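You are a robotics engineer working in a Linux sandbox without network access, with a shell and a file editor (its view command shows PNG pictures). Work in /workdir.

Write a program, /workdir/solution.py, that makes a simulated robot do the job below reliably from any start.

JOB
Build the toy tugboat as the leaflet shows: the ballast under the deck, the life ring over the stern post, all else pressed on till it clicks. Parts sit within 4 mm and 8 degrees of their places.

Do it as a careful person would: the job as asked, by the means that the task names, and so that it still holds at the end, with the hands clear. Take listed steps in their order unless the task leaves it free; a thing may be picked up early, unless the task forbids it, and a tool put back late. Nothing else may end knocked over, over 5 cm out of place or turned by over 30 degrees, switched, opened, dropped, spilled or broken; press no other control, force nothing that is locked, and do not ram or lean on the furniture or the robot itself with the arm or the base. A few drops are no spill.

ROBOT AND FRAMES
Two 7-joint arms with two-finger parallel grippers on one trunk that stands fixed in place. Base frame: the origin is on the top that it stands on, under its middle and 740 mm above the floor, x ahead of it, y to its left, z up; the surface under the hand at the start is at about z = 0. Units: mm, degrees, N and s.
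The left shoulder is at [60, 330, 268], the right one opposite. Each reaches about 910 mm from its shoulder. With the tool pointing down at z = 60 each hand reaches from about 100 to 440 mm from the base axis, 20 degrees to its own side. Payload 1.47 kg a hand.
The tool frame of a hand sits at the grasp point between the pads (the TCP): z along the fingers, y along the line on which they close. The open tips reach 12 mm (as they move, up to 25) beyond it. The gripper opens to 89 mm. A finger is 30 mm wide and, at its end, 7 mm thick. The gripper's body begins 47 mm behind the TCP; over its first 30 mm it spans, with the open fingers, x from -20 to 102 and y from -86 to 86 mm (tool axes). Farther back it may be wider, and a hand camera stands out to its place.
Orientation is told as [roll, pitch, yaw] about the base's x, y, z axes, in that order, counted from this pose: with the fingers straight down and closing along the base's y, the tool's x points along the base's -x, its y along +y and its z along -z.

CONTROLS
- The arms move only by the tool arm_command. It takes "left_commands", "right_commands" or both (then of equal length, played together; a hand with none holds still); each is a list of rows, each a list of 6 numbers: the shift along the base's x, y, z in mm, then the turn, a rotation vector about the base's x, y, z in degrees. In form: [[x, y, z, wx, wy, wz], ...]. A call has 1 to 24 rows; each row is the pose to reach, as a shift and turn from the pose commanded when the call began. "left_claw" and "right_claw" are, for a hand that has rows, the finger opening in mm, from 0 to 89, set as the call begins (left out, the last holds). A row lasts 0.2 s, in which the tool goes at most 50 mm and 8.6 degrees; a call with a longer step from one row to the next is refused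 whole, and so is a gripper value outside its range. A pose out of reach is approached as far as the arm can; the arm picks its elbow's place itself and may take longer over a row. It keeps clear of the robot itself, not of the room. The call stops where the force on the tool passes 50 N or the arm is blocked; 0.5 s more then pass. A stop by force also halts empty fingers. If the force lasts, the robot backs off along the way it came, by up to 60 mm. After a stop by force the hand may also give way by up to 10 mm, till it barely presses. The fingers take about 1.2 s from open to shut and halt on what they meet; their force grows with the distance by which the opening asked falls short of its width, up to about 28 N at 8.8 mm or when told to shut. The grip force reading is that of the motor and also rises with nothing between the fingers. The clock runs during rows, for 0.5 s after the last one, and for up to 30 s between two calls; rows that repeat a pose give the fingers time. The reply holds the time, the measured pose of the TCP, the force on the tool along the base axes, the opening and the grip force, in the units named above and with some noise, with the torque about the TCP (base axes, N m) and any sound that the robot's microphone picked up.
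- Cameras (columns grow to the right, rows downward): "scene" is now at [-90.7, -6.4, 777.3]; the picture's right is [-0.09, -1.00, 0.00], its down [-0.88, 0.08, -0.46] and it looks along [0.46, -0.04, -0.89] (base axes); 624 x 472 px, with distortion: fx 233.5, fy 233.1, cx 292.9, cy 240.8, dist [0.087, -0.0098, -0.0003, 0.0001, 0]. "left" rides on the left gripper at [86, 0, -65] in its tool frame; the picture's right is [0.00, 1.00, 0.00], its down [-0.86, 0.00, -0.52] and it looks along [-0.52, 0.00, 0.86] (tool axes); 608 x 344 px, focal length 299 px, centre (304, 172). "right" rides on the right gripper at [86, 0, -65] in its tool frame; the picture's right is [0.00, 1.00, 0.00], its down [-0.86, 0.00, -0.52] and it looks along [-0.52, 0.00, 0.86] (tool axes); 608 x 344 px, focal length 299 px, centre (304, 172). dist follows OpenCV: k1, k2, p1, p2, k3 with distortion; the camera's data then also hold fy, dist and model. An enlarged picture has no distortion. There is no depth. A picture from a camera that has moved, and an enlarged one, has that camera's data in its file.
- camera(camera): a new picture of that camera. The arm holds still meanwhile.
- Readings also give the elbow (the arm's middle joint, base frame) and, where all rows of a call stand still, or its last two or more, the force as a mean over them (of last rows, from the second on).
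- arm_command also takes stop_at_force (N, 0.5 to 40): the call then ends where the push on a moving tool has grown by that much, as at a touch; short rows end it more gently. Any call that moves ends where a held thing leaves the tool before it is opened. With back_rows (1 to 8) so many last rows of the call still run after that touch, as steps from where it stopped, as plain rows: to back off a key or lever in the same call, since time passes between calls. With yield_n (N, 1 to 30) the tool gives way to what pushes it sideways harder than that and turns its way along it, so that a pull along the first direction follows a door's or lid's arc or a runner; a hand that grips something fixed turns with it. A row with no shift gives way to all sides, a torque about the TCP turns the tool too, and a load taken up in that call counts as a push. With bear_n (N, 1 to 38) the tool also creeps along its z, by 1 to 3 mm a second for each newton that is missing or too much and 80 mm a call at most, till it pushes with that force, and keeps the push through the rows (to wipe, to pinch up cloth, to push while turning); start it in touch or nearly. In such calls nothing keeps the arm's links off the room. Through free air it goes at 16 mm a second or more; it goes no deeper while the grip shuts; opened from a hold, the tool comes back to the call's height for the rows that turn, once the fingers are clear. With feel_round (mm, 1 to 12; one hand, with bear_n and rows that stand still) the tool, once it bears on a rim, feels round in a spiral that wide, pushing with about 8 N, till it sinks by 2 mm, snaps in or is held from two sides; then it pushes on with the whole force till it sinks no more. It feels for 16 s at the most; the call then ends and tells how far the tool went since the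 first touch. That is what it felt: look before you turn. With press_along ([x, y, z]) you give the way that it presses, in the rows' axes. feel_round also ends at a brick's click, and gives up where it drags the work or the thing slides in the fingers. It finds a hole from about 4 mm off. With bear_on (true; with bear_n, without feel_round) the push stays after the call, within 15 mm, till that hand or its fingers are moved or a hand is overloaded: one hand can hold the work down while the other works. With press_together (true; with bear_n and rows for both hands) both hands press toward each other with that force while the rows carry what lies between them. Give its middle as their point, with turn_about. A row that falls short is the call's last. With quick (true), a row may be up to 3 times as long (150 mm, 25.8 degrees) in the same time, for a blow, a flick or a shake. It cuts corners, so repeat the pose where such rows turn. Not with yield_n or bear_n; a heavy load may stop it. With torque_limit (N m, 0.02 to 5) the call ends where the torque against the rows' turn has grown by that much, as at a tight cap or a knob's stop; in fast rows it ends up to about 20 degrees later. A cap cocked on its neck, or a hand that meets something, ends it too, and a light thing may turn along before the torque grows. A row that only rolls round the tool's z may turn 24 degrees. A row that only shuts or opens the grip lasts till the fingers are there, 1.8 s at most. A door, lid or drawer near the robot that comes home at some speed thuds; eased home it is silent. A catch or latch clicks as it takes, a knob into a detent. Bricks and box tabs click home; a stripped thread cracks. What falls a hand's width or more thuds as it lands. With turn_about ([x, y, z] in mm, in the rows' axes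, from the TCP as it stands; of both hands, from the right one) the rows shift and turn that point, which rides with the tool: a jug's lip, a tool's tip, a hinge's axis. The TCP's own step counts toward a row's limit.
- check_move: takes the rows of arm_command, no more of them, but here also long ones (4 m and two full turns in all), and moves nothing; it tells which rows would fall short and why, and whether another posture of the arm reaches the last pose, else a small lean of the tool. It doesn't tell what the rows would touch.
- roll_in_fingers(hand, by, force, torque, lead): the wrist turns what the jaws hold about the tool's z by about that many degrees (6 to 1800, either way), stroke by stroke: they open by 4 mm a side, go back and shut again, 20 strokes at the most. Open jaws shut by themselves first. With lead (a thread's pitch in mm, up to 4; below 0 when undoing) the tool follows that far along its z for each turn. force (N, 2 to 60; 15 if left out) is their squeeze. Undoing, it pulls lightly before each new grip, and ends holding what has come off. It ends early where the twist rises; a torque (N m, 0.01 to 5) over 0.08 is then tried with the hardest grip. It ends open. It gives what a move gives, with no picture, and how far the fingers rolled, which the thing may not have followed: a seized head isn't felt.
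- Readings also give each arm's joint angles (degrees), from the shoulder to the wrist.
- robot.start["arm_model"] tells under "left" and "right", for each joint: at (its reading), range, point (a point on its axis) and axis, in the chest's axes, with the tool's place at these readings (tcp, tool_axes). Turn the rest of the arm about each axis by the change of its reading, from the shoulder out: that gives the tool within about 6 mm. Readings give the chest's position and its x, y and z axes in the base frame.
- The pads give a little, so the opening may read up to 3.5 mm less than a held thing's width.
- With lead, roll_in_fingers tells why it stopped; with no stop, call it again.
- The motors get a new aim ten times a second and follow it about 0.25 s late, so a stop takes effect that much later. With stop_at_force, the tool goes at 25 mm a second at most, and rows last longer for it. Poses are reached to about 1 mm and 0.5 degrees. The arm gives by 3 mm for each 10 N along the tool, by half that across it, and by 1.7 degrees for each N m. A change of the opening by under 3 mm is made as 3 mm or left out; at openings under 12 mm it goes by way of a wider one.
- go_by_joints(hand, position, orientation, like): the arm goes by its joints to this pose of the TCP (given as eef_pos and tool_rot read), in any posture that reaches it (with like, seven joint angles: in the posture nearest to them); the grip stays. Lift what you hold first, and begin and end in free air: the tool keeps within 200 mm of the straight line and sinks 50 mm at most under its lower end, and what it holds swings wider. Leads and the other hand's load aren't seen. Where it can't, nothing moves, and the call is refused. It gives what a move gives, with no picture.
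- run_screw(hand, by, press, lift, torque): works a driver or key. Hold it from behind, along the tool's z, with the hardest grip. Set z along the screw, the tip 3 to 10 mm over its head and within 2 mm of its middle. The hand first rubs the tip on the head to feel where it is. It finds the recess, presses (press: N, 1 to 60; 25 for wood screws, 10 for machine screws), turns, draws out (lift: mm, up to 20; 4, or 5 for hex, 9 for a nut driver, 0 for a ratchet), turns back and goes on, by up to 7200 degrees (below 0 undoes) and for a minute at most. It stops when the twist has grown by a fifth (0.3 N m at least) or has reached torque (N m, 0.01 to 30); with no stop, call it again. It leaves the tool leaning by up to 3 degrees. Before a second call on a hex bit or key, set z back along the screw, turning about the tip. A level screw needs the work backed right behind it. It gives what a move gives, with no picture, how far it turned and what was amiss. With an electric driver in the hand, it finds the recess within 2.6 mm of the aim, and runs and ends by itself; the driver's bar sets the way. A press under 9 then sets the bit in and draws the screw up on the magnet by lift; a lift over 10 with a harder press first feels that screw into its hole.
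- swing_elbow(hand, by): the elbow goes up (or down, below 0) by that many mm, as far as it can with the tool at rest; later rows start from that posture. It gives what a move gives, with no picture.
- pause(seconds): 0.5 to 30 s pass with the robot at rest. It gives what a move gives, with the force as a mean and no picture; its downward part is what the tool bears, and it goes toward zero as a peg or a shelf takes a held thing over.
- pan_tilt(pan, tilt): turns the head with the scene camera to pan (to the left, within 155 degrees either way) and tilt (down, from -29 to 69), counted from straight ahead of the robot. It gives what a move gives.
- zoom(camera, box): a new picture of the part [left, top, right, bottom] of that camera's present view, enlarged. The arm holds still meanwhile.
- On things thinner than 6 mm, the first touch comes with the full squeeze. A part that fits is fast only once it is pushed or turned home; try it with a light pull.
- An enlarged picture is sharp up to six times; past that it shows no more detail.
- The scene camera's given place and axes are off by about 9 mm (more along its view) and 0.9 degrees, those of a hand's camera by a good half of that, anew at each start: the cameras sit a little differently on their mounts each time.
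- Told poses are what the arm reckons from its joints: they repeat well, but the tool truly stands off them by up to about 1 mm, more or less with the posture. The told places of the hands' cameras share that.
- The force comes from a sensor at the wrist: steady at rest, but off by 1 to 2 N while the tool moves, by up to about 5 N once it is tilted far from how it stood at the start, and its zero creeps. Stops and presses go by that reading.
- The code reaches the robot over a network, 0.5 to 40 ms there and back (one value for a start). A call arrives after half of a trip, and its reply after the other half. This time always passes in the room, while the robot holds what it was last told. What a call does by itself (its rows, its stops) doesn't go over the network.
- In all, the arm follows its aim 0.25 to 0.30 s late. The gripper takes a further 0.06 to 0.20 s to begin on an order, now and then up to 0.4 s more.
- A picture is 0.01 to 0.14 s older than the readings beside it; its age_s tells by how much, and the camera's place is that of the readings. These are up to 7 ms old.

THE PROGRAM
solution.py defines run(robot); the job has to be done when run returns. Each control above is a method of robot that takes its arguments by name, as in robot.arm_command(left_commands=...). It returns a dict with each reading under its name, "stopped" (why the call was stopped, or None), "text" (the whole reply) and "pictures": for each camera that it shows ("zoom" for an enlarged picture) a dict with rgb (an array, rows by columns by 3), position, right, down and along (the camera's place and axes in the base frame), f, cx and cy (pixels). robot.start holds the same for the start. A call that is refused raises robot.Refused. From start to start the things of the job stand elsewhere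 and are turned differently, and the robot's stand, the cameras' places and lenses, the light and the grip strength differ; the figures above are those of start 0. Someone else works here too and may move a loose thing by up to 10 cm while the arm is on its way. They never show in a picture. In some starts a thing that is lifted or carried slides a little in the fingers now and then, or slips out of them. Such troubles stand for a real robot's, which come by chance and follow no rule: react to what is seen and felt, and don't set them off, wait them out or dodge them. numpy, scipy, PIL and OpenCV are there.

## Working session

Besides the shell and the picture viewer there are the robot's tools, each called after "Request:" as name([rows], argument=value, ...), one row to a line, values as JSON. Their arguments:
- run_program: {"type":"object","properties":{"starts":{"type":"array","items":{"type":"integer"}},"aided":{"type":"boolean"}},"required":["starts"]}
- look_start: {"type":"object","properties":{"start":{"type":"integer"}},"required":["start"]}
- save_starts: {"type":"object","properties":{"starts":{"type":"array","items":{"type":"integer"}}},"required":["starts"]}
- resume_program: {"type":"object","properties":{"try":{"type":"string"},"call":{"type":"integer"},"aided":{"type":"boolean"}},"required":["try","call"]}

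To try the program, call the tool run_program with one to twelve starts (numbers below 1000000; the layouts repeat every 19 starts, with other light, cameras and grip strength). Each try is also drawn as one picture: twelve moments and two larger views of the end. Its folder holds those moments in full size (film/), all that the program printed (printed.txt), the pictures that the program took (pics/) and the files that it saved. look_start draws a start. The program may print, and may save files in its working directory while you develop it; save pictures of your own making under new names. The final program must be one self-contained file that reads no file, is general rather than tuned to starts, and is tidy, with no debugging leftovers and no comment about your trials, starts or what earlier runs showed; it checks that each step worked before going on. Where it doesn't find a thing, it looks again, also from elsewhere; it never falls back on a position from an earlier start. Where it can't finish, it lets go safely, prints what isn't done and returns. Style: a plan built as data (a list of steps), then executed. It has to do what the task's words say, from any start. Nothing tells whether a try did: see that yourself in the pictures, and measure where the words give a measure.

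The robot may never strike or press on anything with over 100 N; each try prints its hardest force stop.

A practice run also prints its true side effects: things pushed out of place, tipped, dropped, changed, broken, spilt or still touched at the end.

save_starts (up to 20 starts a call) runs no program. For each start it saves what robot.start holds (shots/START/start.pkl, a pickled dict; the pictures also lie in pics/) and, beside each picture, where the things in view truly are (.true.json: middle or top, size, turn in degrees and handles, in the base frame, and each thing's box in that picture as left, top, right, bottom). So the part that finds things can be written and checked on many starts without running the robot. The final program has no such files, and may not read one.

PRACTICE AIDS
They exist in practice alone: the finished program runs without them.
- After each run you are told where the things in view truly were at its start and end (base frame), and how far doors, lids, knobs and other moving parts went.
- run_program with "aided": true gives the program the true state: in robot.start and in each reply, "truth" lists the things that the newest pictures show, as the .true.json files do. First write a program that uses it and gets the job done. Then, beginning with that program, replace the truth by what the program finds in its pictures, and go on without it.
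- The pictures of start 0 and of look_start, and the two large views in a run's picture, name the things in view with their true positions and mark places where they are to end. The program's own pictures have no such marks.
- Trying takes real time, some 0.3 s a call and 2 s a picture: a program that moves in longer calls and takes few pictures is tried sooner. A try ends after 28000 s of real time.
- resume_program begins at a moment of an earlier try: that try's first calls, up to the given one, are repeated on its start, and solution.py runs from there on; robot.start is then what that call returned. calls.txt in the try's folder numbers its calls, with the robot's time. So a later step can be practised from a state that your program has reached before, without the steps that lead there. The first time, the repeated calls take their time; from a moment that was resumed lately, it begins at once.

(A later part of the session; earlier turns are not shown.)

Request:
run_program(starts=[57,58,65,66,67,68,69,70,72,73,74,75], aided=true)

```text
start 57: the program ran to its end; ended at 608 s after 418 calls; force stops 0; side effects: none; picture: runs/019_start57/film.png
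truly, at the start (base frame, mm): tugboat hull middle [209.0, -58.0, 33.0], turned -85.0 degrees; ballast block middle [194.0, 264.0, 13.0], turned -83.0 degrees; life ring middle [203.0, 188.0, 9.0], turned -83.0 degrees; tugboat deck middle [281.0, 210.0, 15.0], turned -83.0 degrees; tugboat cabin middle [281.0, -298.0, 20.0], turned -92.0 degrees; wheelhouse middle [278.0, -372.0, 19.0], turned -92.0 degrees; wheelhouse roof middle [275.0, -444.0, 13.0], turned -92.0 degrees; roof lamp middle [194.0, -439.0, 15.0], turned -92.0 degrees; tugboat funnel middle [199.0, -295.0, 29.0], turned -92.0 degrees; funnel top middle [196.0, -367.0, 11.0], turned -92.0 degrees; toy sailor middle [211.0, 128.0, 22.0], turned -83.0 degrees; tugboat leaflet middle [482.0, -40.0, 133.0], turned -98.0 degrees
truly, at the end (base frame, mm): tugboat hull middle [205.0, -56.0, 33.0], turned -85.0 degrees; life ring middle [200.0, 11.0, 50.0], turned -68.0 degrees; tugboat deck middle [205.0, -53.0, 47.0], turned -85.0 degrees; tugboat cabin middle [206.0, -66.0, 61.0], turned -85.0 degrees; wheelhouse middle [206.0, -66.0, 86.0], turned 94.0 degrees; wheelhouse roof middle [206.0, -66.0, 104.0], turned 94.0 degrees; roof lamp middle [206.0, -66.0, 116.0], turned 18.0 degrees; tugboat funnel middle [202.0, -22.0, 70.0], turned -38.0 degrees; funnel top middle [202.0, -22.0, 94.0], turned 28.0 degrees; toy sailor middle [210.0, -112.0, 63.0], turned -86.0 degrees; yellow t-shirt middle [309.0, 449.0, 42.0], its own corners (two of the hem, then the upper outer ends) [[309.0, 523.0, 5.0], [323.0, 450.0, 5.0], [216.0, 396.0, 5.0], [394.0, 499.0, 5.0]], the middle of its top edge [300.0, 370.0, 11.0], 19% lying open
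[608 #418] The tugboat is built.

start 58: the program ran to its end; ended at 546 s after 396 calls; force stops 0; side effects: none; picture: runs/019_start58/film.png
truly, at the start (base frame, mm): tugboat hull middle [384.0, 196.0, 33.0], turned -94.0 degrees; ballast block middle [626.0, 474.0, 13.0], turned -135.0 degrees; life ring middle [572.0, 420.0, 9.0], turned -135.0 degrees; tugboat deck middle [637.0, 372.0, 15.0], turned -135.0 degrees; tugboat cabin middle [283.0, 4.0, 20.0], turned -137.0 degrees; wheelhouse middle [229.0, -46.0, 19.0], turned -137.0 degrees; wheelhouse roof middle [176.0, -95.0, 13.0], turned -137.0 degrees; roof lamp middle [121.0, -34.0, 15.0], turned -137.0 degrees; tugboat funnel middle [227.0, 64.0, 29.0], turned -137.0 degrees; funnel top middle [174.0, 15.0, 11.0], turned -137.0 degrees; toy sailor middle [529.0, 377.0, 22.0], turned -135.0 degrees; tugboat leaflet middle [593.0, 62.0, 133.0], turned -134.0 degrees; cabin tray middle [203.0, -16.0, 6.0], turned -137.0 degrees
truly, at the end (base frame, mm): tugboat hull middle [375.0, 199.0, 33.0], turned -94.0 degrees; life ring middle [380.0, 265.0, 50.0], turned 115.0 degrees; tugboat deck middle [375.0, 202.0, 47.0], turned -94.0 degrees; tugboat cabin middle [374.0, 189.0, 61.0], turned -94.0 degrees; wheelhouse middle [374.0, 189.0, 86.0], turned -94.0 degrees; wheelhouse roof middle [374.0, 189.0, 104.0], turned -94.0 degrees; roof lamp middle [374.0, 189.0, 117.0], turned -112.0 degrees; tugboat funnel middle [378.0, 233.0, 70.0], turned -97.0 degrees; funnel top middle [378.0, 233.0, 94.0], turned -85.0 degrees; toy sailor middle [371.0, 143.0, 63.0], turned -96.0 degrees
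[546 #396] The tugboat is built.

start 65: the simulator could not run this start; take another

start 66: the program ran to its end; ended at 618 s after 429 calls; force stops 0; side effects: none; picture: runs/019_start66/film.png
truly, at the start (base frame, mm): tugboat hull middle [217.0, -81.0, 33.0], turned 76.0 degrees; ballast block middle [202.0, 268.0, 13.0], turned -93.0 degrees; life ring middle [198.0, 191.0, 9.0], turned -93.0 degrees; tugboat deck middle [278.0, 200.0, 15.0], turned -93.0 degrees; tugboat cabin middle [290.0, -318.0, 20.0], turned -90.0 degrees; wheelhouse middle [290.0, -392.0, 19.0], turned -90.0 degrees; wheelhouse roof middle [290.0, -464.0, 13.0], turned -90.0 degrees; roof lamp middle [208.0, -462.0, 15.0], turned -90.0 degrees; tugboat funnel middle [208.0, -318.0, 29.0], turned -90.0 degrees; funnel top middle [208.0, -390.0, 11.0], turned -90.0 degrees; toy sailor middle [195.0, 131.0, 22.0], turned -93.0 degrees; tugboat leaflet middle [475.0, -162.0, 133.0], turned -95.0 degrees
truly, at the end (base frame, mm): tugboat hull middle [213.0, -81.0, 33.0], turned 77.0 degrees; life ring middle [197.0, -145.0, 50.0], turned -136.0 degrees; tugboat deck middle [212.0, -84.0, 47.0], turned 77.0 degrees; tugboat cabin middle [215.0, -71.0, 61.0], turned -103.0 degrees; wheelhouse middle [215.0, -71.0, 86.0], turned 77.0 degrees; wheelhouse roof middle [215.0, -71.0, 104.0], turned 77.0 degrees; roof lamp middle [215.0, -71.0, 117.0], turned 23.0 degrees; tugboat funnel middle [205.0, -114.0, 70.0], turned -28.0 degrees; funnel top middle [205.0, -114.0, 94.0], turned 17.0 degrees; toy sailor middle [226.0, -26.0, 63.0], turned 75.0 degrees; yellow t-shirt middle [309.0, 449.0, 42.0], its own corners (two of the hem, then the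 upper outer ends) [[309.0, 523.0, 5.0], [323.0, 450.0, 5.0], [216.0, 396.0, 5.0], [394.0, 499.0, 5.0]], the middle of its top edge [300.0, 370.0, 11.0], 19% lying open
[618 #429] The tugboat is built.

start 67: the program ran to its end; ended at 675 s after 483 calls; force stops 0; side effects: none; picture: runs/019_start67/film.png
truly, at the start (base frame, mm): tugboat hull middle [203.0, -94.0, 33.0], turned -118.0 degrees; life ring middle [207.0, 155.0, 9.0], turned -91.0 degrees; tugboat deck middle [287.0, 167.0, 15.0], turned -91.0 degrees; tugboat cabin middle [255.0, -275.0, 20.0], turned -80.0 degrees; wheelhouse middle [268.0, -348.0, 19.0], turned -80.0 degrees; wheelhouse roof middle [281.0, -419.0, 13.0], turned -80.0 degrees; roof lamp middle [200.0, -431.0, 15.0], turned -80.0 degrees; tugboat funnel middle [175.0, -289.0, 29.0], turned -80.0 degrees; funnel top middle [187.0, -360.0, 11.0], turned -80.0 degrees; toy sailor middle [206.0, 95.0, 22.0], turned -91.0 degrees; tugboat leaflet middle [474.0, -239.0, 133.0], turned -89.0 degrees; deck tray middle [249.0, 167.0, 6.0], turned -91.0 degrees; cabin tray middle [228.0, -353.0, 6.0], turned -80.0 degrees
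truly, at the end (base frame, mm): tugboat hull middle [198.0, -104.0, 33.0], turned -119.0 degrees; life ring middle [230.0, -46.0, 50.0], turned -105.0 degrees; tugboat deck middle [200.0, -101.0, 47.0], turned -119.0 degrees; tugboat cabin middle [193.0, -112.0, 61.0], turned -119.0 degrees; wheelhouse middle [193.0, -112.0, 86.0], turned 61.0 degrees; wheelhouse roof middle [193.0, -112.0, 104.0], turned 61.0 degrees; roof lamp middle [193.0, -112.0, 117.0], turned 10.0 degrees; tugboat funnel middle [215.0, -74.0, 70.0], turned -33.0 degrees; funnel top middle [215.0, -74.0, 94.0], turned 18.0 degrees; toy sailor middle [171.0, -153.0, 63.0], turned -119.0 degrees; yellow t-shirt middle [309.0, 449.0, 42.0], its own corners (two of the hem, then the upper outer ends) [[309.0, 523.0, 5.0], [323.0, 450.0, 5.0], [216.0, 396.0, 5.0], [394.0, 499.0, 5.0]], the middle of its top edge [300.0, 370.0, 11.0], 19% lying open
[675 #483] The tugboat is built.

start 68: the program ran to its end; ended at 633 s after 438 calls; force stops 0; side effects: none; picture: runs/019_start68/film.png
truly, at the start (base frame, mm): tugboat hull middle [393.0, 206.0, 33.0], turned -140.0 degrees; ballast block middle [625.0, 466.0, 13.0], turned -143.0 degrees; life ring middle [563.0, 419.0, 9.0], turned -143.0 degrees; tugboat deck middle [622.0, 364.0, 15.0], turned -143.0 degrees; tugboat cabin middle [263.0, -6.0, 20.0], turned -135.0 degrees; wheelhouse middle [211.0, -58.0, 19.0], turned -135.0 degrees; wheelhouse roof middle [160.0, -109.0, 13.0], turned -135.0 degrees; roof lamp middle [103.0, -50.0, 15.0], turned -135.0 degrees; tugboat funnel middle [205.0, 52.0, 29.0], turned -135.0 degrees; funnel top middle [154.0, 1.0, 11.0], turned -135.0 degrees; toy sailor middle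 [516.0, 383.0, 22.0], turned -143.0 degrees; tugboat leaflet middle [592.0, 43.0, 133.0], turned -131.0 degrees; deck tray middle [598.0, 393.0, 6.0], turned -143.0 degrees; cabin tray middle [184.0, -28.0, 6.0], turned -135.0 degrees
truly, at the end (base frame, mm): tugboat hull middle [386.0, 213.0, 33.0], turned -139.0 degrees; life ring middle [434.0, 256.0, 50.0], turned -86.0 degrees; tugboat deck middle [388.0, 215.0, 47.0], turned -139.0 degrees; tugboat cabin middle [378.0, 206.0, 61.0], turned 41.0 degrees; wheelhouse middle [378.0, 206.0, 86.0], turned 42.0 degrees; wheelhouse roof middle [378.0, 206.0, 104.0], turned 42.0 degrees; roof lamp middle [378.0, 206.0, 116.0], turned -108.0 degrees; tugboat funnel middle [411.0, 235.0, 70.0], turned -96.0 degrees; funnel top middle [411.0, 235.0, 94.0], turned -91.0 degrees; toy sailor middle [344.0, 176.0, 63.0], turned -139.0 degrees
[633 #438] The tugboat is built.

start 69: the program ran to its end; ended at 581 s after 400 calls; force stops 0; side effects: none; picture: runs/019_start69/film.png
truly, at the start (base frame, mm): tugboat hull middle [363.0, 228.0, 33.0], turned 63.0 degrees; ballast block middle [621.0, 477.0, 13.0], turned -134.0 degrees; life ring middle [567.0, 421.0, 9.0], turned -134.0 degrees; tugboat deck middle [633.0, 375.0, 15.0], turned -134.0 degrees; tugboat cabin middle [266.0, -4.0, 20.0], turned -133.0 degrees; wheelhouse middle [215.0, -58.0, 19.0], turned -133.0 degrees; wheelhouse roof middle [166.0, -110.0, 13.0], turned -133.0 degrees; roof lamp middle [108.0, -53.0, 15.0], turned -133.0 degrees; tugboat funnel middle [206.0, 52.0, 29.0], turned -133.0 degrees; funnel top middle [157.0, 0.0, 11.0], turned -133.0 degrees; toy sailor middle [525.0, 378.0, 22.0],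 turned -134.0 degrees; tugboat leaflet middle [590.0, 42.0, 133.0], turned -133.0 degrees; deck tray middle [605.0, 401.0, 6.0], turned -134.0 degrees; cabin tray middle [188.0, -29.0, 6.0], turned -133.0 degrees
truly, at the end (base frame, mm): tugboat hull middle [353.0, 228.0, 33.0], turned 64.0 degrees; life ring middle [325.0, 169.0, 50.0], turned 110.0 degrees; tugboat deck middle [352.0, 226.0, 47.0], turned 64.0 degrees; tugboat cabin middle [358.0, 237.0, 61.0], turned 64.0 degrees; wheelhouse middle [358.0, 237.0, 86.0], turned 64.0 degrees; wheelhouse roof middle [358.0, 237.0, 104.0], turned 64.0 degrees; roof lamp middle [358.0, 237.0, 117.0], turned -84.0 degrees; tugboat funnel middle [338.0, 198.0, 70.0], turned -100.0 degrees; funnel top middle [338.0, 198.0, 94.0], turned -85.0 degrees; toy sailor middle [378.0, 279.0, 63.0], turned 65.0 degrees
[581 #400] The tugboat is built.

start 70: the program ran to its end; ended at 576 s after 407 calls; force stops 0; side effects: none; picture: runs/019_start70/film.png
truly, at the start (base frame, mm): tugboat hull middle [349.0, 188.0, 33.0], turned -173.0 degrees; ballast block middle [578.0, 421.0, 13.0], turned -137.0 degrees; life ring middle [522.0, 368.0, 9.0], turned -137.0 degrees; tugboat deck middle [587.0, 319.0, 15.0], turned -137.0 degrees; tugboat cabin middle [267.0, 4.0, 20.0], turned -132.0 degrees; wheelhouse middle [218.0, -51.0, 19.0], turned -132.0 degrees; wheelhouse roof middle [170.0, -105.0, 13.0], turned -132.0 degrees; roof lamp middle [110.0, -49.0, 15.0], turned -132.0 degrees; tugboat funnel middle [206.0, 59.0, 29.0], turned -132.0 degrees; funnel top middle [158.0, 5.0, 11.0], turned -132.0 degrees; toy sailor middle [479.0, 327.0, 22.0], turned -137.0 degrees; tugboat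 leaflet middle [554.0, 8.0, 133.0], turned -143.0 degrees; deck tray middle [560.0, 346.0, 6.0], turned -137.0 degrees; cabin tray middle [189.0, -23.0, 6.0], turned -132.0 degrees; yellow t-shirt middle [819.0, 523.0, 42.0], its own corners (two of the hem, then the upper outer ends) [[871.0, 575.0, 5.0], [830.0, 514.0, 5.0], [715.0, 552.0, 5.0], [914.0, 498.0, 5.0]], the middle of its top edge [756.0, 474.0, 11.0], 19% lying open; small washing basket middle [820.0, 523.0, 43.0], turned 135.0 degrees
truly, at the end (base frame, mm): tugboat hull middle [339.0, 192.0, 33.0], turned -173.0 degrees; life ring middle [404.0, 200.0, 50.0], turned -145.0 degrees; tugboat deck middle [342.0, 193.0, 47.0], turned -173.0 degrees; tugboat cabin middle [329.0, 191.0, 61.0], turned 7.0 degrees; wheelhouse middle [329.0, 191.0, 86.0], turned 7.0 degrees; wheelhouse roof middle [329.0, 191.0, 104.0], turned 7.0 degrees; roof lamp middle [329.0, 191.0, 117.0], turned -95.0 degrees; tugboat funnel middle [372.0, 196.0, 70.0], turned -95.0 degrees; funnel top middle [372.0, 196.0, 94.0], turned -80.0 degrees; toy sailor middle [283.0, 186.0, 63.0], turned -174.0 degrees
[576 #407] The tugboat is built.

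start 72: the simulator could not run this start; take another

start 73: the program did not end by itself; ended at 435 s after 342 calls; force stops 0; side effects: none; picture: runs/019_start73/film.png
truly, at the start (base frame, mm): tugboat hull middle [192.0, 73.0, 33.0], turned -109.0 degrees; ballast block middle [214.0, 417.0, 13.0], turned -100.0 degrees; life ring middle [200.0, 342.0, 9.0], turned -100.0 degrees; tugboat deck middle [281.0, 340.0, 15.0], turned -100.0 degrees; tugboat cabin middle [293.0, -109.0, 20.0], turned -93.0 degrees; wheelhouse middle [289.0, -183.0, 19.0], turned -93.0 degrees; wheelhouse roof middle [285.0, -255.0, 13.0], turned -93.0 degrees; roof lamp middle [204.0, -249.0, 15.0], turned -93.0 degrees; tugboat funnel middle [211.0, -105.0, 29.0], turned -93.0 degrees; funnel top middle [207.0, -177.0, 11.0], turned -93.0 degrees; toy sailor middle [190.0, 282.0, 22.0], turned -100.0 degrees; tugboat leaflet middle [505.0, 90.0, 133.0], turned -90.0 degrees; cabin tray middle [249.0, -179.0, 6.0], turned -93.0 degrees; deck tray middle [244.0, 346.0, 6.0], turned -100.0 degrees
truly, at the end (base frame, mm): tugboat hull middle [188.0, 78.0, 33.0], turned -108.0 degrees; life ring middle [209.0, 141.0, 50.0], turned -28.0 degrees; tugboat deck middle [189.0, 81.0, 47.0], turned -108.0 degrees; tugboat cabin middle [185.0, 69.0, 61.0], turned -108.0 degrees; wheelhouse middle [289.0, -183.0, 19.0], turned -93.0 degrees; wheelhouse roof middle [285.0, -255.0, 13.0], turned -93.0 degrees; roof lamp middle [204.0, -249.0, 15.0], turned -93.0 degrees; tugboat funnel middle [199.0, 111.0, 70.0], turned -80.0 degrees; funnel top middle [199.0, 111.0, 94.0], turned -82.0 degrees; toy sailor middle [171.0, 25.0, 63.0], turned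 -107.0 degrees; cabin tray middle [249.0, -179.0, 6.0], turned -93.0 degrees; tugboat leaflet middle [505.0, 90.0, 133.0], turned -90.0 degrees

start 74: the program ran to its end; ended at 642 s after 444 calls; force stops 0; side effects: none; picture: runs/019_start74/film.png
truly, at the start (base frame, mm): tugboat hull middle [202.0, 153.0, 33.0], turned -152.0 degrees; ballast block middle [201.0, 477.0, 13.0], turned -93.0 degrees; life ring middle [198.0, 400.0, 9.0], turned -93.0 degrees; tugboat deck middle [278.0, 409.0, 15.0], turned -93.0 degrees; tugboat cabin middle [265.0, -107.0, 20.0], turned -93.0 degrees; wheelhouse middle [261.0, -181.0, 19.0], turned -93.0 degrees; wheelhouse roof middle [258.0, -253.0, 13.0], turned -93.0 degrees; roof lamp middle [176.0, -247.0, 15.0], turned -93.0 degrees; tugboat funnel middle [183.0, -103.0, 29.0], turned -93.0 degrees; funnel top middle [180.0, -175.0, 11.0], turned -93.0 degrees; toy sailor middle [195.0, 340.0, 22.0], turned -93.0 degrees; yellow t-shirt middle [309.0, 650.0, 42.0], its own corners (two of the hem, then the upper outer ends) [[308.0, 723.0, 5.0], [323.0, 650.0, 5.0], [215.0, 596.0, 5.0], [394.0, 699.0, 5.0]], the middle of its top edge [300.0, 570.0, 11.0], 19% lying open; tugboat leaflet middle [495.0, 147.0, 133.0], turned -91.0 degrees; small washing basket middle [310.0, 650.0, 43.0], turned -180.0 degrees; deck tray middle [240.0, 410.0, 6.0], turned -93.0 degrees
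truly, at the end (base frame, mm): tugboat hull middle [198.0, 155.0, 33.0], turned -150.0 degrees; life ring middle [256.0, 188.0, 50.0], turned -92.0 degrees; tugboat deck middle [200.0, 156.0, 47.0], turned -150.0 degrees; tugboat cabin middle [189.0, 150.0, 61.0], turned -150.0 degrees; wheelhouse middle [189.0, 150.0, 86.0], turned 30.0 degrees; wheelhouse roof middle [189.0, 150.0, 104.0], turned 30.0 degrees; roof lamp middle [189.0, 150.0, 117.0], turned -62.0 degrees; tugboat funnel middle [227.0, 172.0, 70.0], turned -62.0 degrees; funnel top middle [227.0, 172.0, 94.0], turned -63.0 degrees; toy sailor middle [149.0, 127.0, 63.0], turned -150.0 degrees; yellow t-shirt middle [309.0, 650.0, 42.0], its own corners (two of the hem, then the upper outer ends) [[308.0, 723.0, 5.0], [323.0, 650.0, 5.0], [215.0, 596.0, 5.0], [394.0, 699.0, 5.0]], the middle of its top edge [300.0, 570.0, 11.0], 19% lying open; small washing basket middle [310.0, 650.0, 43.0], turned -180.0 degrees
[642 #444] The tugboat is built.

start 75: the program ran to its end; ended at 643 s after 476 calls; force stops 0; side effects: none; picture: runs/019_start75/film.png
truly, at the start (base frame, mm): tugboat hull middle [251.0, -114.0, 33.0], turned 0.0 degrees; ballast block middle [252.0, 272.0, 13.0], turned -92.0 degrees; life ring middle [249.0, 195.0, 9.0], turned -92.0 degrees; tugboat deck middle [330.0, 205.0, 15.0], turned -92.0 degrees; tugboat cabin middle [314.0, -267.0, 20.0], turned -85.0 degrees; wheelhouse middle [321.0, -341.0, 19.0], turned -85.0 degrees; wheelhouse roof middle [327.0, -412.0, 13.0], turned -85.0 degrees; tugboat funnel middle [232.0, -274.0, 29.0], turned -85.0 degrees; funnel top middle [239.0, -346.0, 11.0], turned -85.0 degrees; toy sailor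 middle [247.0, 135.0, 22.0], turned -92.0 degrees; tugboat leaflet middle [541.0, 12.0, 133.0], turned -88.0 degrees; cabin tray middle [281.0, -342.0, 6.0], turned -85.0 degrees; deck tray middle [292.0, 206.0, 6.0], turned -92.0 degrees
truly, at the end (base frame, mm): tugboat hull middle [247.0, -120.0, 33.0], turned 1.0 degrees; life ring middle [180.0, -120.0, 50.0], turned -152.0 degrees; tugboat deck middle [244.0, -120.0, 47.0], turned 1.0 degrees; tugboat cabin middle [257.0, -119.0, 61.0], turned -179.0 degrees; wheelhouse middle [257.0, -119.0, 86.0], turned 2.0 degrees; wheelhouse roof middle [257.0, -119.0, 104.0], turned 1.0 degrees; roof lamp middle [257.0, -119.0, 116.0], turned -11.0 degrees; tugboat funnel middle [213.0, -120.0, 70.0], turned -39.0 degrees; funnel top middle [213.0, -120.0, 94.0], turned -13.0 degrees; toy sailor middle [303.0, -119.0, 63.0], turned 1.0 degrees; yellow t-shirt middle [359.0, 500.0, 42.0], its own corners (two of the hem, then the upper outer ends) [[359.0, 573.0, 5.0], [373.0, 500.0, 5.0], [265.0, 446.0, 5.0], [444.0, 549.0, 5.0]], the middle of its top edge [350.0, 420.0, 11.0], 19% lying open; small washing basket middle [360.0, 500.0, 43.0], turned -180.0 degrees
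[643 #476] The tugboat is built.
```

```bash
cd /workdir && cat src/10_geometry.py src/20_toy.py src/50_table.py
```

```text
"""Builds the toy tugboat as the leaflet shows. Units: mm, degrees, N."""
from contextlib import suppress
from copy import copy
from dataclasses import dataclass, replace
from functools import cached_property, lru_cache
from itertools import chain, product

import cv2
import numpy as np
from scipy.ndimage import gaussian_filter1d, median_filter
from scipy.spatial import ConvexHull
from scipy.spatial.transform import Rotation


# ---------------------------------------------------------------- geometry

def frame(position=(0, 0, 0), turn=(0, 0, 0)):
    """A 4 x 4 pose from a position and a rotation vector."""
    pose = np.eye(4)
    pose[:3, :3] = Rotation.from_rotvec(np.array(turn, float), degrees=True).as_matrix()
    pose[:3, 3] = position
    return pose


def level(x, y, z, yaw=0.0):
    return frame((x, y, z), (0, 0, yaw))


def inverse(pose):
    return np.linalg.inv(pose)


def carry(pose, points):
    """Points moved by a pose, or by each of many."""
    points = np.asarray(points, float) @ np.swapaxes(pose[..., :3, :3], -1, -2)
    return points + (pose[:3, 3] if pose.ndim == 2 else pose[:, None, :3, 3])


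def shifted(pose, shift):
    return frame(shift) @ pose


def raised(pose, height):
    """A pose, or each of many, moved straight up."""
    return shifted(pose, (0, 0, height))


def turn_of(pose):
    return Rotation.from_matrix(pose[:3, :3]).as_rotvec(degrees=True)


def yaw_of(pose):
    return np.degrees(np.arctan2(pose[1, 0], pose[0, 0]))


def lean_of(pose):
    return np.degrees(np.arccos(np.clip(pose[2, 2], -1, 1)))


def distance(a, b):
    return np.linalg.norm(a[:3, 3] - b[:3, 3])


def angle_between(a, b):
    return np.linalg.norm(turn_of(inverse(a) @ b))


def grid(*axes):
    return np.stack(np.meshgrid(*axes, indexing="ij"), -1).reshape(-1, len(axes)).astype(float)


def unit(vectors):
    return vectors / np.maximum(np.linalg.norm(vectors, axis=-1, keepdims=True), 1e-9)


def circle(radius, x=0.0, corners=24):
    angles = np.arange(corners) * 2 * np.pi / corners
    return np.c_[x + radius * np.cos(angles), radius * np.sin(angles)]


def oblong(length, width, radius, x=0.0, y=0.0):
    arcs = []
    for k, (sx, sy) in enumerate([(1, 1), (-1, 1), (-1, -1), (1, -1)]):
        angles = np.radians(90 * k + np.linspace(0, 90, 4))
        arcs.append(np.c_[x + sx * (length / 2 - radius) + radius * np.cos(angles),
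                          y + sy * (width / 2 - radius) + radius * np.sin(angles)])
    return np.vstack(arcs)


def boat_line(stern, bow, width, shoulder):
    """The plan of hull and deck: a round stern and an elliptic bow."""
    fore, aft = np.radians(np.linspace(-90, 90, 15)), np.radians(np.linspace(90, 270, 11))
    half = width / 2
    return np.vstack([np.c_[shoulder + (bow - shoulder) * np.cos(fore), half * np.sin(fore)],
                      np.c_[stern + half + half * np.cos(aft), half * np.sin(aft)]])


class Solid:
    """A convex body through rings at rising heights. Its outline and its creases show in pictures."""

    def __init__(self, rings, creases=(), outlined=True):
        count, n = len(rings), len(rings[0][0])
        self.points = np.vstack([np.c_[ring, np.full(n, z)] for ring, z in rings])
        grid = self.points.reshape(count, n, 3)
        ahead = np.roll(grid, -1, 1)
        sides = unit(np.cross(ahead[:-1] - grid[1:], ahead[1:] - grid[:-1]).reshape(-1, 3))
        self.normals = np.vstack([sides, [[0, 0, -1], [0, 0, 1]]])
        self.offsets = np.r_[(sides * grid[:-1].reshape(-1, 3)).sum(1), -rings[0][1], rings[-1][1]]
        edges, foot = [], (count - 1) * n
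        for j in range(count):
            for i in range(n):
                k = j * n + i
                edges.append((k, j * n + (i + 1) % n, k - n if j else foot,
                              k if j < count - 1 else foot + 1, j in creases))
                if j < count - 1:
                    edges.append((k, k + n, j * n + (i - 1) % n, k, False))
        self.edges = np.array(edges, int)
        self.outlined = outlined

    def lines(self, eye):
        front = self.normals @ eye > self.offsets
        a, b = front[self.edges[:, 2]], front[self.edges[:, 3]]
        return self.points[self.edges[((a != b) & self.outlined) | ((a | b) & (self.edges[:, 4] > 0)), :2]]

    def moved(self, shift):
        body = copy(self)
        body.points, body.offsets = self.points + shift, self.offsets + self.normals @ shift
        return body

    def hides(self, eye, points, margin):
        room = self.offsets + margin - self.normals @ eye
        rate = (points - eye) @ self.normals.T
        reach = room / np.where(np.abs(rate) < 1e-9, 1e-9, rate)
        return np.where(rate < 0, reach, 0).max(1) < np.minimum(np.where(rate >= 0, reach, 1).min(1), 1)


class Rim:
    """The edge of a hole in a face that looks up. A hollow has a floor."""

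    def __init__(self, ring, z, floor=None):
        self.points, self.floor = np.c_[ring, np.full(len(ring), z)], floor

    def lines(self, eye):
        lines = np.stack([self.points, np.roll(self.points, -1, 0)], 1)
        return lines if eye[2] > self.points[0, 2] else lines[:0]

    def moved(self, shift):
        return Rim(self.points[:, :2] + shift[:2], self.points[0, 2] + shift[2])

    def shows(self, eye, points):
        """Which points lie in an oblong hollow and are seen through its mouth."""
        low, high = self.points.min(0), self.points.max(0)
        mouth = points + (eye - points) * ((low[2] - points[:, 2:]) / np.maximum(eye[2] - points[:, 2:], 1))
        return (points[:, 2] < low[2]) & np.all([(p[:, :2] > low[:2]) & (p[:, :2] < high[:2])
                                                 for p in (points, mouth)], (0, 2))


def solids(shape):
    return [body for body in shape if isinstance(body, Solid)]


def prism(ring, low, high, **options):
    return Solid([(ring, low), (ring, high)], **options)


def turned(profile, x=0.0, **options):
    return Solid([(circle(radius, x), z) for radius, z in profile], **options)


def peg(radius, low, high, x=0.0):
    return turned([(radius, low), (radius, high - 1.1), (radius - 1.1, high)], x)


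def stud(length, width, low, high, x=0.0):
    return prism(oblong(length, width, 1, x), low, high, creases=(1,))


# ---------------------------------------------------------------- the toy
# A thing's frame lies in the middle of its foot, x toward the bow. The hull's lies under its well.

ONE_WAY, TWO_WAYS, ANY_WAY = (0,), (0, 180), tuple(range(0, 360, 15))
UPRIGHT, ON_END, ON_SIDE, UPSIDE_DOWN = (0, 0, 0), (0, 90, 0), (90, 0, 0), (180, 0, 0)
TRAY_FLOOR = 4.2


@dataclass(frozen=True)
class Grip:
    """An upright strip of a part, from `low` to `high`, on which the pads may close at these yaws."""
    width: float
    low: float
    high: float
    yaws: tuple = ANY_WAY
    x: float = 0.0


@dataclass(frozen=True, eq=False)
class Thing:
    name: str
    shape: list
    tones: tuple
    same_at: tuple = ONE_WAY     # the yaws at which it is the same
    rests: tuple = (UPRIGHT,)    # the turns in which it can lie
    grips: tuple = ()
    seat: tuple = (0, 0, 0)      # its place on the hull
    entry: float = 0.0           # how high above its seat it meets what guides it there
    clicks: bool = True
    motley: float = 0.4          # the share of it that may show other colours than its tones

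    @cached_property
    def points(self):
        return np.vstack([body.points for body in solids(self.shape)])

    @cached_property
    def height(self):
        return self.points[:, 2].max()

    @cached_property
    def middle(self):
        return np.array([0, 0, self.height / 2])

    @cached_property
    def lyings(self):
        """Its poses at rest over the origin, but for those that only repeat another."""
        poses = []
        for rest in self.rests:
            lying = frame(turn=rest) @ frame(-self.middle)
            lying = raised(lying, -carry(lying, self.points)[:, 2].min())
            on_axis = rest in (UPRIGHT, UPSIDE_DOWN)
            span = 360 // len(self.same_at) if on_axis else 360
            poses += [level(0, 0, 0, yaw) @ lying for yaw in range(0, span, 15)]
        return poses


TRAY = Thing("tray", [prism(oblong(230, 170, 13), 0, 11, creases=(1,)),
                      Rim(oblong(223, 163, 10), 11, floor=TRAY_FLOOR)], ("mint",), TWO_WAYS)
HULL = Thing("hull", [prism(boat_line(-96, 100, 84, 11), 33.2, 35.7),
                      prism(boat_line(-94, 98, 82, 11), 0, 33, outlined=False),
                      Rim(oblong(60, 40, 0.05), 35.7, floor=16), peg(6, 35.7, 66, -64), peg(3.9, 35.7, 58, 58)],
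             ("red",), motley=0.7)
BALLAST = Thing("ballast", [Solid([(oblong(56, 36, 0.5), 0), (oblong(58, 38, 1.5), 1), (oblong(58, 38, 1.5), 7.5),
                                   (oblong(56, 36, 0.5), 8.5)]), peg(7, 8.5, 18.5)],
                ("grey",), TWO_WAYS, (UPRIGHT, ON_SIDE, UPSIDE_DOWN),
                (Grip(14, 10, 17.5), Grip(38, 1.2, 7.5, TWO_WAYS)), (0, 0, 16), 20, clicks=False)
DECK = Thing("deck", [prism(boat_line(-82, 80, 54, 9), 0, 8.3, creases=(1,)), Rim(circle(6.6, -64), 8.3),
                      Rim(circle(4.5, 58), 8.3), peg(5.9, 8.3, 20, -32), stud(29.6, 21.6, 8.3, 14, 12)],
             ("wood", "pale"), ONE_WAY, (UPRIGHT,), (Grip(54, 1, 8.3, TWO_WAYS, -12),), (0, 0, 36.2), 30)
FUNNEL = Thing("funnel", [turned([(12, 0), (12, 42.2)]), peg(8, 42.2, 49)],
               ("yellow",), ANY_WAY, (UPRIGHT, ON_END, UPSIDE_DOWN), (Grip(24, 4, 42),), (-32, 0, 45), 12)
CABIN = Thing("cabin", [prism(oblong(48, 42, 4.6), 0, 26, creases=(1,)), stud(23.8, 15.7, 26, 32)],
              ("white",), TWO_WAYS, (UPRIGHT, ON_END, ON_SIDE, UPSIDE_DOWN),
              (Grip(42, 6, 26, TWO_WAYS), Grip(48, 6, 26, (90, 270))), (12, 0, 45), 6)
SAILOR = Thing("sailor", [turned([(9, 0), (9, 16.8), (5, 22)]), turned([(5, 22), (7, 26), (7, 31)], outlined=False),
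                          turned([(7.4, 31), (8.3, 33.3), (7.3, 36)], creases=(2,))],
               ("navy", "white"), ANY_WAY, (UPRIGHT, ON_END), (Grip(18, 4, 16.8),), (58, 0, 45), 13)
RING = Thing("life ring", [turned([(13.8, 0), (16, 2.2), (16, 7.4), (13.8, 9.6)])],
             ("orange",), ANY_WAY, (UPRIGHT,), (Grip(31, 1.2, 7.4),), (-64, 0, 45), 21, clicks=False)
FUNNEL_TOP = Thing("funnel top", [turned([(13, 0), (13, 14)], creases=(1,)), Rim(circle(8.4), 14)],
                   ("black",), ANY_WAY, (UPRIGHT, ON_END), (Grip(25.4, 2, 14),), (-32, 0, 87), 7)
WHEELHOUSE = Thing("wheelhouse", [prism(oblong(36, 34, 3.8), 0, 24, creases=(1,)), stud(24, 15.9, 24, 30)],
                   ("blue",), TWO_WAYS, (UPRIGHT, ON_END, ON_SIDE, UPSIDE_DOWN),
                   (Grip(34, 6, 24, TWO_WAYS), Grip(36, 6, 24, (90, 270))), (12, 0, 71), 6)
ROOF = Thing("roof", [prism(oblong(44, 40, 6), 0, 9.5, creases=(1,)), peg(3.9, 9.5, 18)],
             ("red",), TWO_WAYS, (UPRIGHT, ON_END, ON_SIDE),
             (Grip(40, 1.5, 9.5, TWO_WAYS), Grip(44, 1.5, 9.5, (90, 270))), (12, 0, 95), 6)
LAMP = Thing("lamp", [turned([(8, 0), (8, 15.5), (6.6, 20)], creases=(2,))],
             ("green",), ANY_WAY, (UPRIGHT, ON_END, UPSIDE_DOWN), (Grip(16, 3, 15.5),), (12, 0, 105), 8)
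EYES_AT, EYES_APART = (7.2, 29.0), 44    # the sailor's eyes: their radius and height, and the degrees between them
PARTS = (BALLAST, DECK, FUNNEL, CABIN, SAILOR, RING, FUNNEL_TOP, WHEELHOUSE, ROOF, LAMP)

# ---------------------------------------------------------------- what is known of the table

class Table:
    """Where the trays, the hull and the loose parts are, and which parts are on the boat."""

    def __init__(self):
        self.unknown = np.full(MAP_CELLS, TALLEST, np.float32)
        self.trays, self.places, self.mounted = [], {}, []
        self.faced = set()    # the round parts of which it is known where their front is

    def seat(self, part):
        return self.places[HULL] @ frame(part.seat)

    def seats(self, part):
        return [self.seat(part) @ level(0, 0, 0, yaw) for yaw in (ONE_WAY if part in self.faced else part.same_at)]

    def is_seated(self, part):
        place = self.places[part]
        return any(distance(place, seat) < 3.5 and angle_between(place, seat) < 8 for seat in self.seats(part))

    def add_to_boat(self, part):
        self.places.pop(part, None)
        self.mounted.append(part)

    def model(self, thing):
        """A thing as it looks now: the hull is one with all that has clicked onto it."""
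        if thing is not HULL:
            return thing
        bodies = [body.moved(np.array(part.seat)) for part in self.mounted if part.clicks for body in part.shape]
        return replace(HULL, shape=HULL.shape + bodies)

    def boat(self):
        if HULL not in self.places:
            return []
        return [(HULL, self.places[HULL])] + [(part, self.seat(part)) for part in self.mounted]

    def things(self, but=None):
        loose = [(thing, pose) for thing, pose in self.places.items() if thing is not HULL]
        return [(thing, pose) for thing, pose in self.boat() + loose if thing is not but]

    def around(self, thing):
        """The shapes that may hide a thing."""
        return [(other.shape, pose) for other, pose in self.things(thing)
                if not (thing is HULL and other in self.mounted and other.clicks)]

    def relief(self, but=None):
        return Relief(self.unknown, [(TRAY, pose) for pose in self.trays] + self.things(but))

    def top(self):
        """The height over which a hand passes the boat and all loose parts, wherever they stand."""
        return 12 + max([HULL.height] + [part.seat[2] + part.height for part in self.mounted])

    def floors(self, thing):
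        """A function that tells how high a thing rests at a place."""
        if thing in (HULL, TRAY):
            return lambda place: 0.0
        relief = Relief(0 * self.unknown, [(TRAY, pose) for pose in self.trays] + self.boat())
        spots = grid(range(-8, 9, 4), range(-8, 9, 4))
        return lambda place: float(np.median(relief.under(relief.exact, place[:2] + spots)))

    def sightings(self, sights, things):
        """The clear sightings of some things as (score, pose, view, thing); the best first."""
        found = []
        for thing in things:
            floor, least = self.floors(thing), 0.65 if thing is HULL and self.mounted else 0.8
            found += [(score, pose, sight.view, thing) for sight in sights
                      for score, pose in sight.sightings(thing, floor) if score > least]
        return sorted(found, key=lambda sighting: -sighting[0])

    def notice(self, sights, but=None):
        """Takes note of whatever shows clearly in the pictures and isn't known to be there."""
        self.notice_trays(sights)
        settled = [but]
        for things in ((HULL,), [part for part in PARTS if part not in self.mounted]):
            for _, pose, view, thing in self.sightings(sights, [thing for thing in things if thing is not but]):
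                middle = carry(pose, thing.middle)
                if thing in settled or any(other is not HULL and self.is_near(other, middle, 20) for other in settled):
                    continue
                settled.append(thing)
                if not self.is_near(thing, middle, 15):
                    self.places[thing] = self.headed(view, thing, pose) if len(thing.same_at) == 1 else pose
                    self.faced.discard(thing)

    def notice_trays(self, sights):
        seen = []
        for _, pose, view, _ in self.sightings(sights, [TRAY]):
            if all(distance(pose, other) > 150 for other in seen):
                seen.append(measure(view, TRAY, pose, ())[0])
        self.trays = seen + [old for old in self.trays if all(distance(old, new) > 150 for new in seen)]

    def is_near(self, thing, point, within):
        return thing in self.places and np.linalg.norm(carry(self.places[thing], thing.middle) - point) < within

    def headed(self, view, thing, pose):
        """The pose of hull or deck, whichever end is the bow."""
        fits = [measure_widely(view, self.model(thing), pose @ level(0, 0, 0, yaw), ()) for yaw in TWO_WAYS]
        return best_of(fits)[0]

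    def spots(self, part, near, feet):
        """A few free places on the table where a part can be put down and taken anew."""
        relief, places = self.relief(part), grid(range(100, 640, 20), range(-560, 570, 20))
        radius = np.abs(part.points[:, :2]).max() + 10
        around = places[:, None] + np.vstack([circle(radius), circle(radius / 2)])
        reach = np.linalg.norm(places[:, None] - np.array(feet)[:, :2], axis=2)
        hull = self.places.get(HULL, frame(near))
        costs = (np.linalg.norm(places - near[:2], axis=1) + np.linalg.norm(places - hull[:2, 3], axis=1)
                 + 6 * np.maximum(260 - reach.min(1), 0) + 2 * np.maximum(reach.max(1) - 560, 0)
                 + relief.under(relief.wide, places[:, None] + circle(90)).mean(1) * 3)
        chosen = []
        for place in places[np.argsort(costs)][relief.under(relief.wide, around).max(1)[np.argsort(costs)] == 0]:
            if len(chosen) < 4 and all(np.linalg.norm(place - other) > 70 for other in chosen):
                chosen.append(place)
        return chosen
```

```bash
cd /workdir && python3 dev/sum.py 019; ls runs/019_start73; cat runs/019_start73/printed.txt | tail -20; tail -5 runs/019_start73/calls.txt; tail -8 runs/019_start73/trace.txt
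```

```text
019_start57 608.0s ball:eeeUL deck:LbbbTbbb! funn:eRb! cabi:Lbb! sail:egUR(-2)~b! life:R(-3) ftop:Rbbb! whee:Rbb! roof:R<#335 fingers didn't get round roof.>R<#341 roof needs another grasp.>RbbbTbbb! lamp:Rb! 
019_start58 546.0s ball:UUeeeL deck:L~bbb! funn:Lb! cabi:Lb! sail:gggL~b! life:L ftop:Lbb! whee:L~bbbTbb! roof:Lbbb! lamp:Lb! 
019_start65 475.0s ball:UeUeeUL deck:Lbb! funn:eRe~bbb! cabi:R<#166 cabin needs another grasp.>R~bbbTbbb! sail:gggeL(-3)~~b! life:URe ftop:RbbbTbb! R
019_start66 618.2s ball:eeeUL deck:LbbbTbbb! funn:eR~bbb! cabi:Rb! sail:gggLe(-2)~b! life:L ftop:URb! whee:R(-2)~bbbTbbb! roof:Rbb! lamp:Rbbb! U
019_start67 675.1s ball:eeeL deck:Lbb! funn:UR~bb! cabi:L<#169 cabin needs another grasp.>Le~bbbTbb! sail:gUR(-2)~~b! life:R ftop:R~bbbTbb! whee:Re<#338 wheelhouse needs another grasp.>R~bbbTbb! roof:R~bbb! lamp:R<#421 lamp needs another grasp.><#421 no hand can take lamp where it lies.>R<#432 lamp needs another grasp.><#432 no hand can take lamp where it lies.>R~~~b! e
019_start68 633.3s ball:UeeL(-2) deck:Lbb! funn:Lbb! cabi:L<#156 cabin needs another grasp.>L<#167 fingers didn't get round cabin.>L<#173 cabin needs another grasp.>L~bbb! sail:gggL(-2)~b! life:L ftop:LbbbTbb! whee:L(-2)~bbb! roof:Lbbb! lamp:LbbbTbb! 
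019_start69 581.2s ball:UeeL deck:LbbbTbbb! funn:L~bbb! cabi:L(-2)bb! sail:gggL(-2)~b! life:L ftop:Lbb! whee:L~b! roof:Lbb! lamp:Lbb! U
019_start70 576.4s ball:eUL deck:L(-5)~bbbTbb! funn:Lbb! cabi:Lbb! sail:gggL~b! life:L ftop:Lbb! whee:LbbbTbbb! roof:L(-2)bb! lamp:Lb! 
019_start72 472.6s ball:eeUUeeeLe deck:LbbbTbbb! funn:Lb! cabi:Lb! sail:ggLe~b! life:L ftop:Lb! whee:ULebb! roof:Lbbb! L
019_start73 434.7s ball:UUeUeeLD<#87 ballast slipped out of fingers.>L deck:Lbb! funn:Lbbb! cabi:L(-4)bb! sail:ggLD(-2)Lb! life:L ftop:LbbbTbb! L
019_start74 641.8s ball:UeUeUeL deck:Lbbb! funn:Lbb! cabi:eRbbbTbbb! sail:UggLe~b! life:Le ftop:Lbb! whee:L(-2)~bb! roof:L<#346 fingers didn't get round roof.>L<#352 roof needs another grasp.>L~bbb! lamp:eR<#412 right hand fell short of its aim.>bb! U
019_start75 643.0s ball:UeUeeUL deck:Lb! funn:eRe~b! cabi:R<#163 cabin needs another grasp.>Rb! sail:gggeLb! life:eRe(-3) ftop:RbbbTbb! whee:R~b! roof:Rbb! lamp:R<#379 lamp needs another grasp.><#379 no hand can take lamp where it lies.>R<#390 lamp needs another grasp.><#390 no hand can take lamp where it lies.>R<#401 lamp needs another grasp.><#401 no hand can take lamp where it lies.>R<#412 lamp needs another grasp.><#412 no hand can take lamp where it lies.>R<#423 lamp needs another grasp.><#423 no hand can take lamp where it lies.>RbbbTbb! U
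075_locate_ballast.jpg
081_held_ballast.jpg
085_slip_ballast.jpg
098_locate_ballast.jpg
104_held_ballast.jpg
109_slip_ballast.jpg
110_hull.jpg
113_hull.jpg
113_slip_ballast.jpg
117_hull.jpg
117_slip_ballast.jpg
120_hull.jpg
120_seat_ballast.jpg
126_locate_deck.jpg
132_held_deck.jpg
137_slip_deck.jpg
138_hull.jpg
141_slip_deck.jpg
145_slip_deck.jpg
155_locate_funnel.jpg
161_held_funnel.jpg
165_slip_funnel.jpg
166_hull.jpg
169_hull.jpg
169_slip_funnel.jpg
172_hull.jpg
172_slip_funnel.jpg
184_locate_cabin.jpg
190_held_cabin.jpg
194_slip_cabin.jpg
195_hull.jpg
198_hull.jpg
198_slip_cabin.jpg
201_hull.jpg
201_slip_cabin.jpg
211_locate_sailor.jpg
212_gaze.jpg
218_locate_sailor.jpg
219_gaze.jpg
226_locate_sailor.jpg
232_held_sailor.jpg
236_slip_sailor.jpg
247_locate_sailor.jpg
253_held_sailor.jpg
257_slip_sailor.jpg
258_hull.jpg
261_hull.jpg
261_slip_sailor.jpg
264_hull.jpg
264_slip_sailor.jpg
274_locate_life_ring.jpg
280_held_life_ring.jpg
284_slip_life_ring.jpg
285_hull.jpg
288_hull.jpg
288_slip_life_ring.jpg
292_hull.jpg
292_slip_life_ring.jpg
295_hull.jpg
295_seat_life_ring.jpg
302_locate_funnel_top.jpg
308_held_funnel_top.jpg
312_slip_funnel_top.jpg
313_hull.jpg
316_hull.jpg
316_slip_funnel_top.jpg
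319_hull.jpg
319_slip_funnel_top.jpg
326_hull.jpg
326_seat_funnel_top.jpg
330_hull.jpg
330_seat_funnel_top.jpg
337_hull.jpg
337_seat_funnel_top.jpg
calls.txt
film
film.png
pics
printed.txt
solution.py
trace.txt
338 431.4 s check_move
339 431.6 s check_move
340 433.8 s arm_command
341 434.7 s arm_command
342 434.8 s camera
[ 426.6 #333]     left {'bear_n': 20}  [200.9 107.5 126.1] F [ 0.5  2.8 18.2] gap 0.0 []
[ 427.9 #334]     left {'bear_n': 29}  [200.4 107.7 125. ] F [-0.6  4.9 27.4] gap 0.0 ['heard: snap']
[ 429.3 #335]     left {'bear_n': 2}  [199.9 109.2 125.1] F [ 1.2 -0.7  1.7] gap 0.0 []
[ 430.5 #337]   hull [ 189.54   78.98 -108.06] [0.97] ([188.0, 78.0, 33.0], -108.0, 0)
[ 430.5 #337]   seat funnel top [  0.02  -0.07   0.     0.     0.   120.  ] 0.99 ([199.0, 111.0, 94.0], -82.0, 0)
[ 430.5 #337] MOUNTED funnel top
[ 430.5 #339] == wheelhouse left [561. -66.  37. -24.   0.   0.] w 34 top 174.0
[ 434.7 #341]       at left [561. -66.  96. -24.   0.   0.] [ 28.  34.  44. 104. -28.  54.  -5.]
```

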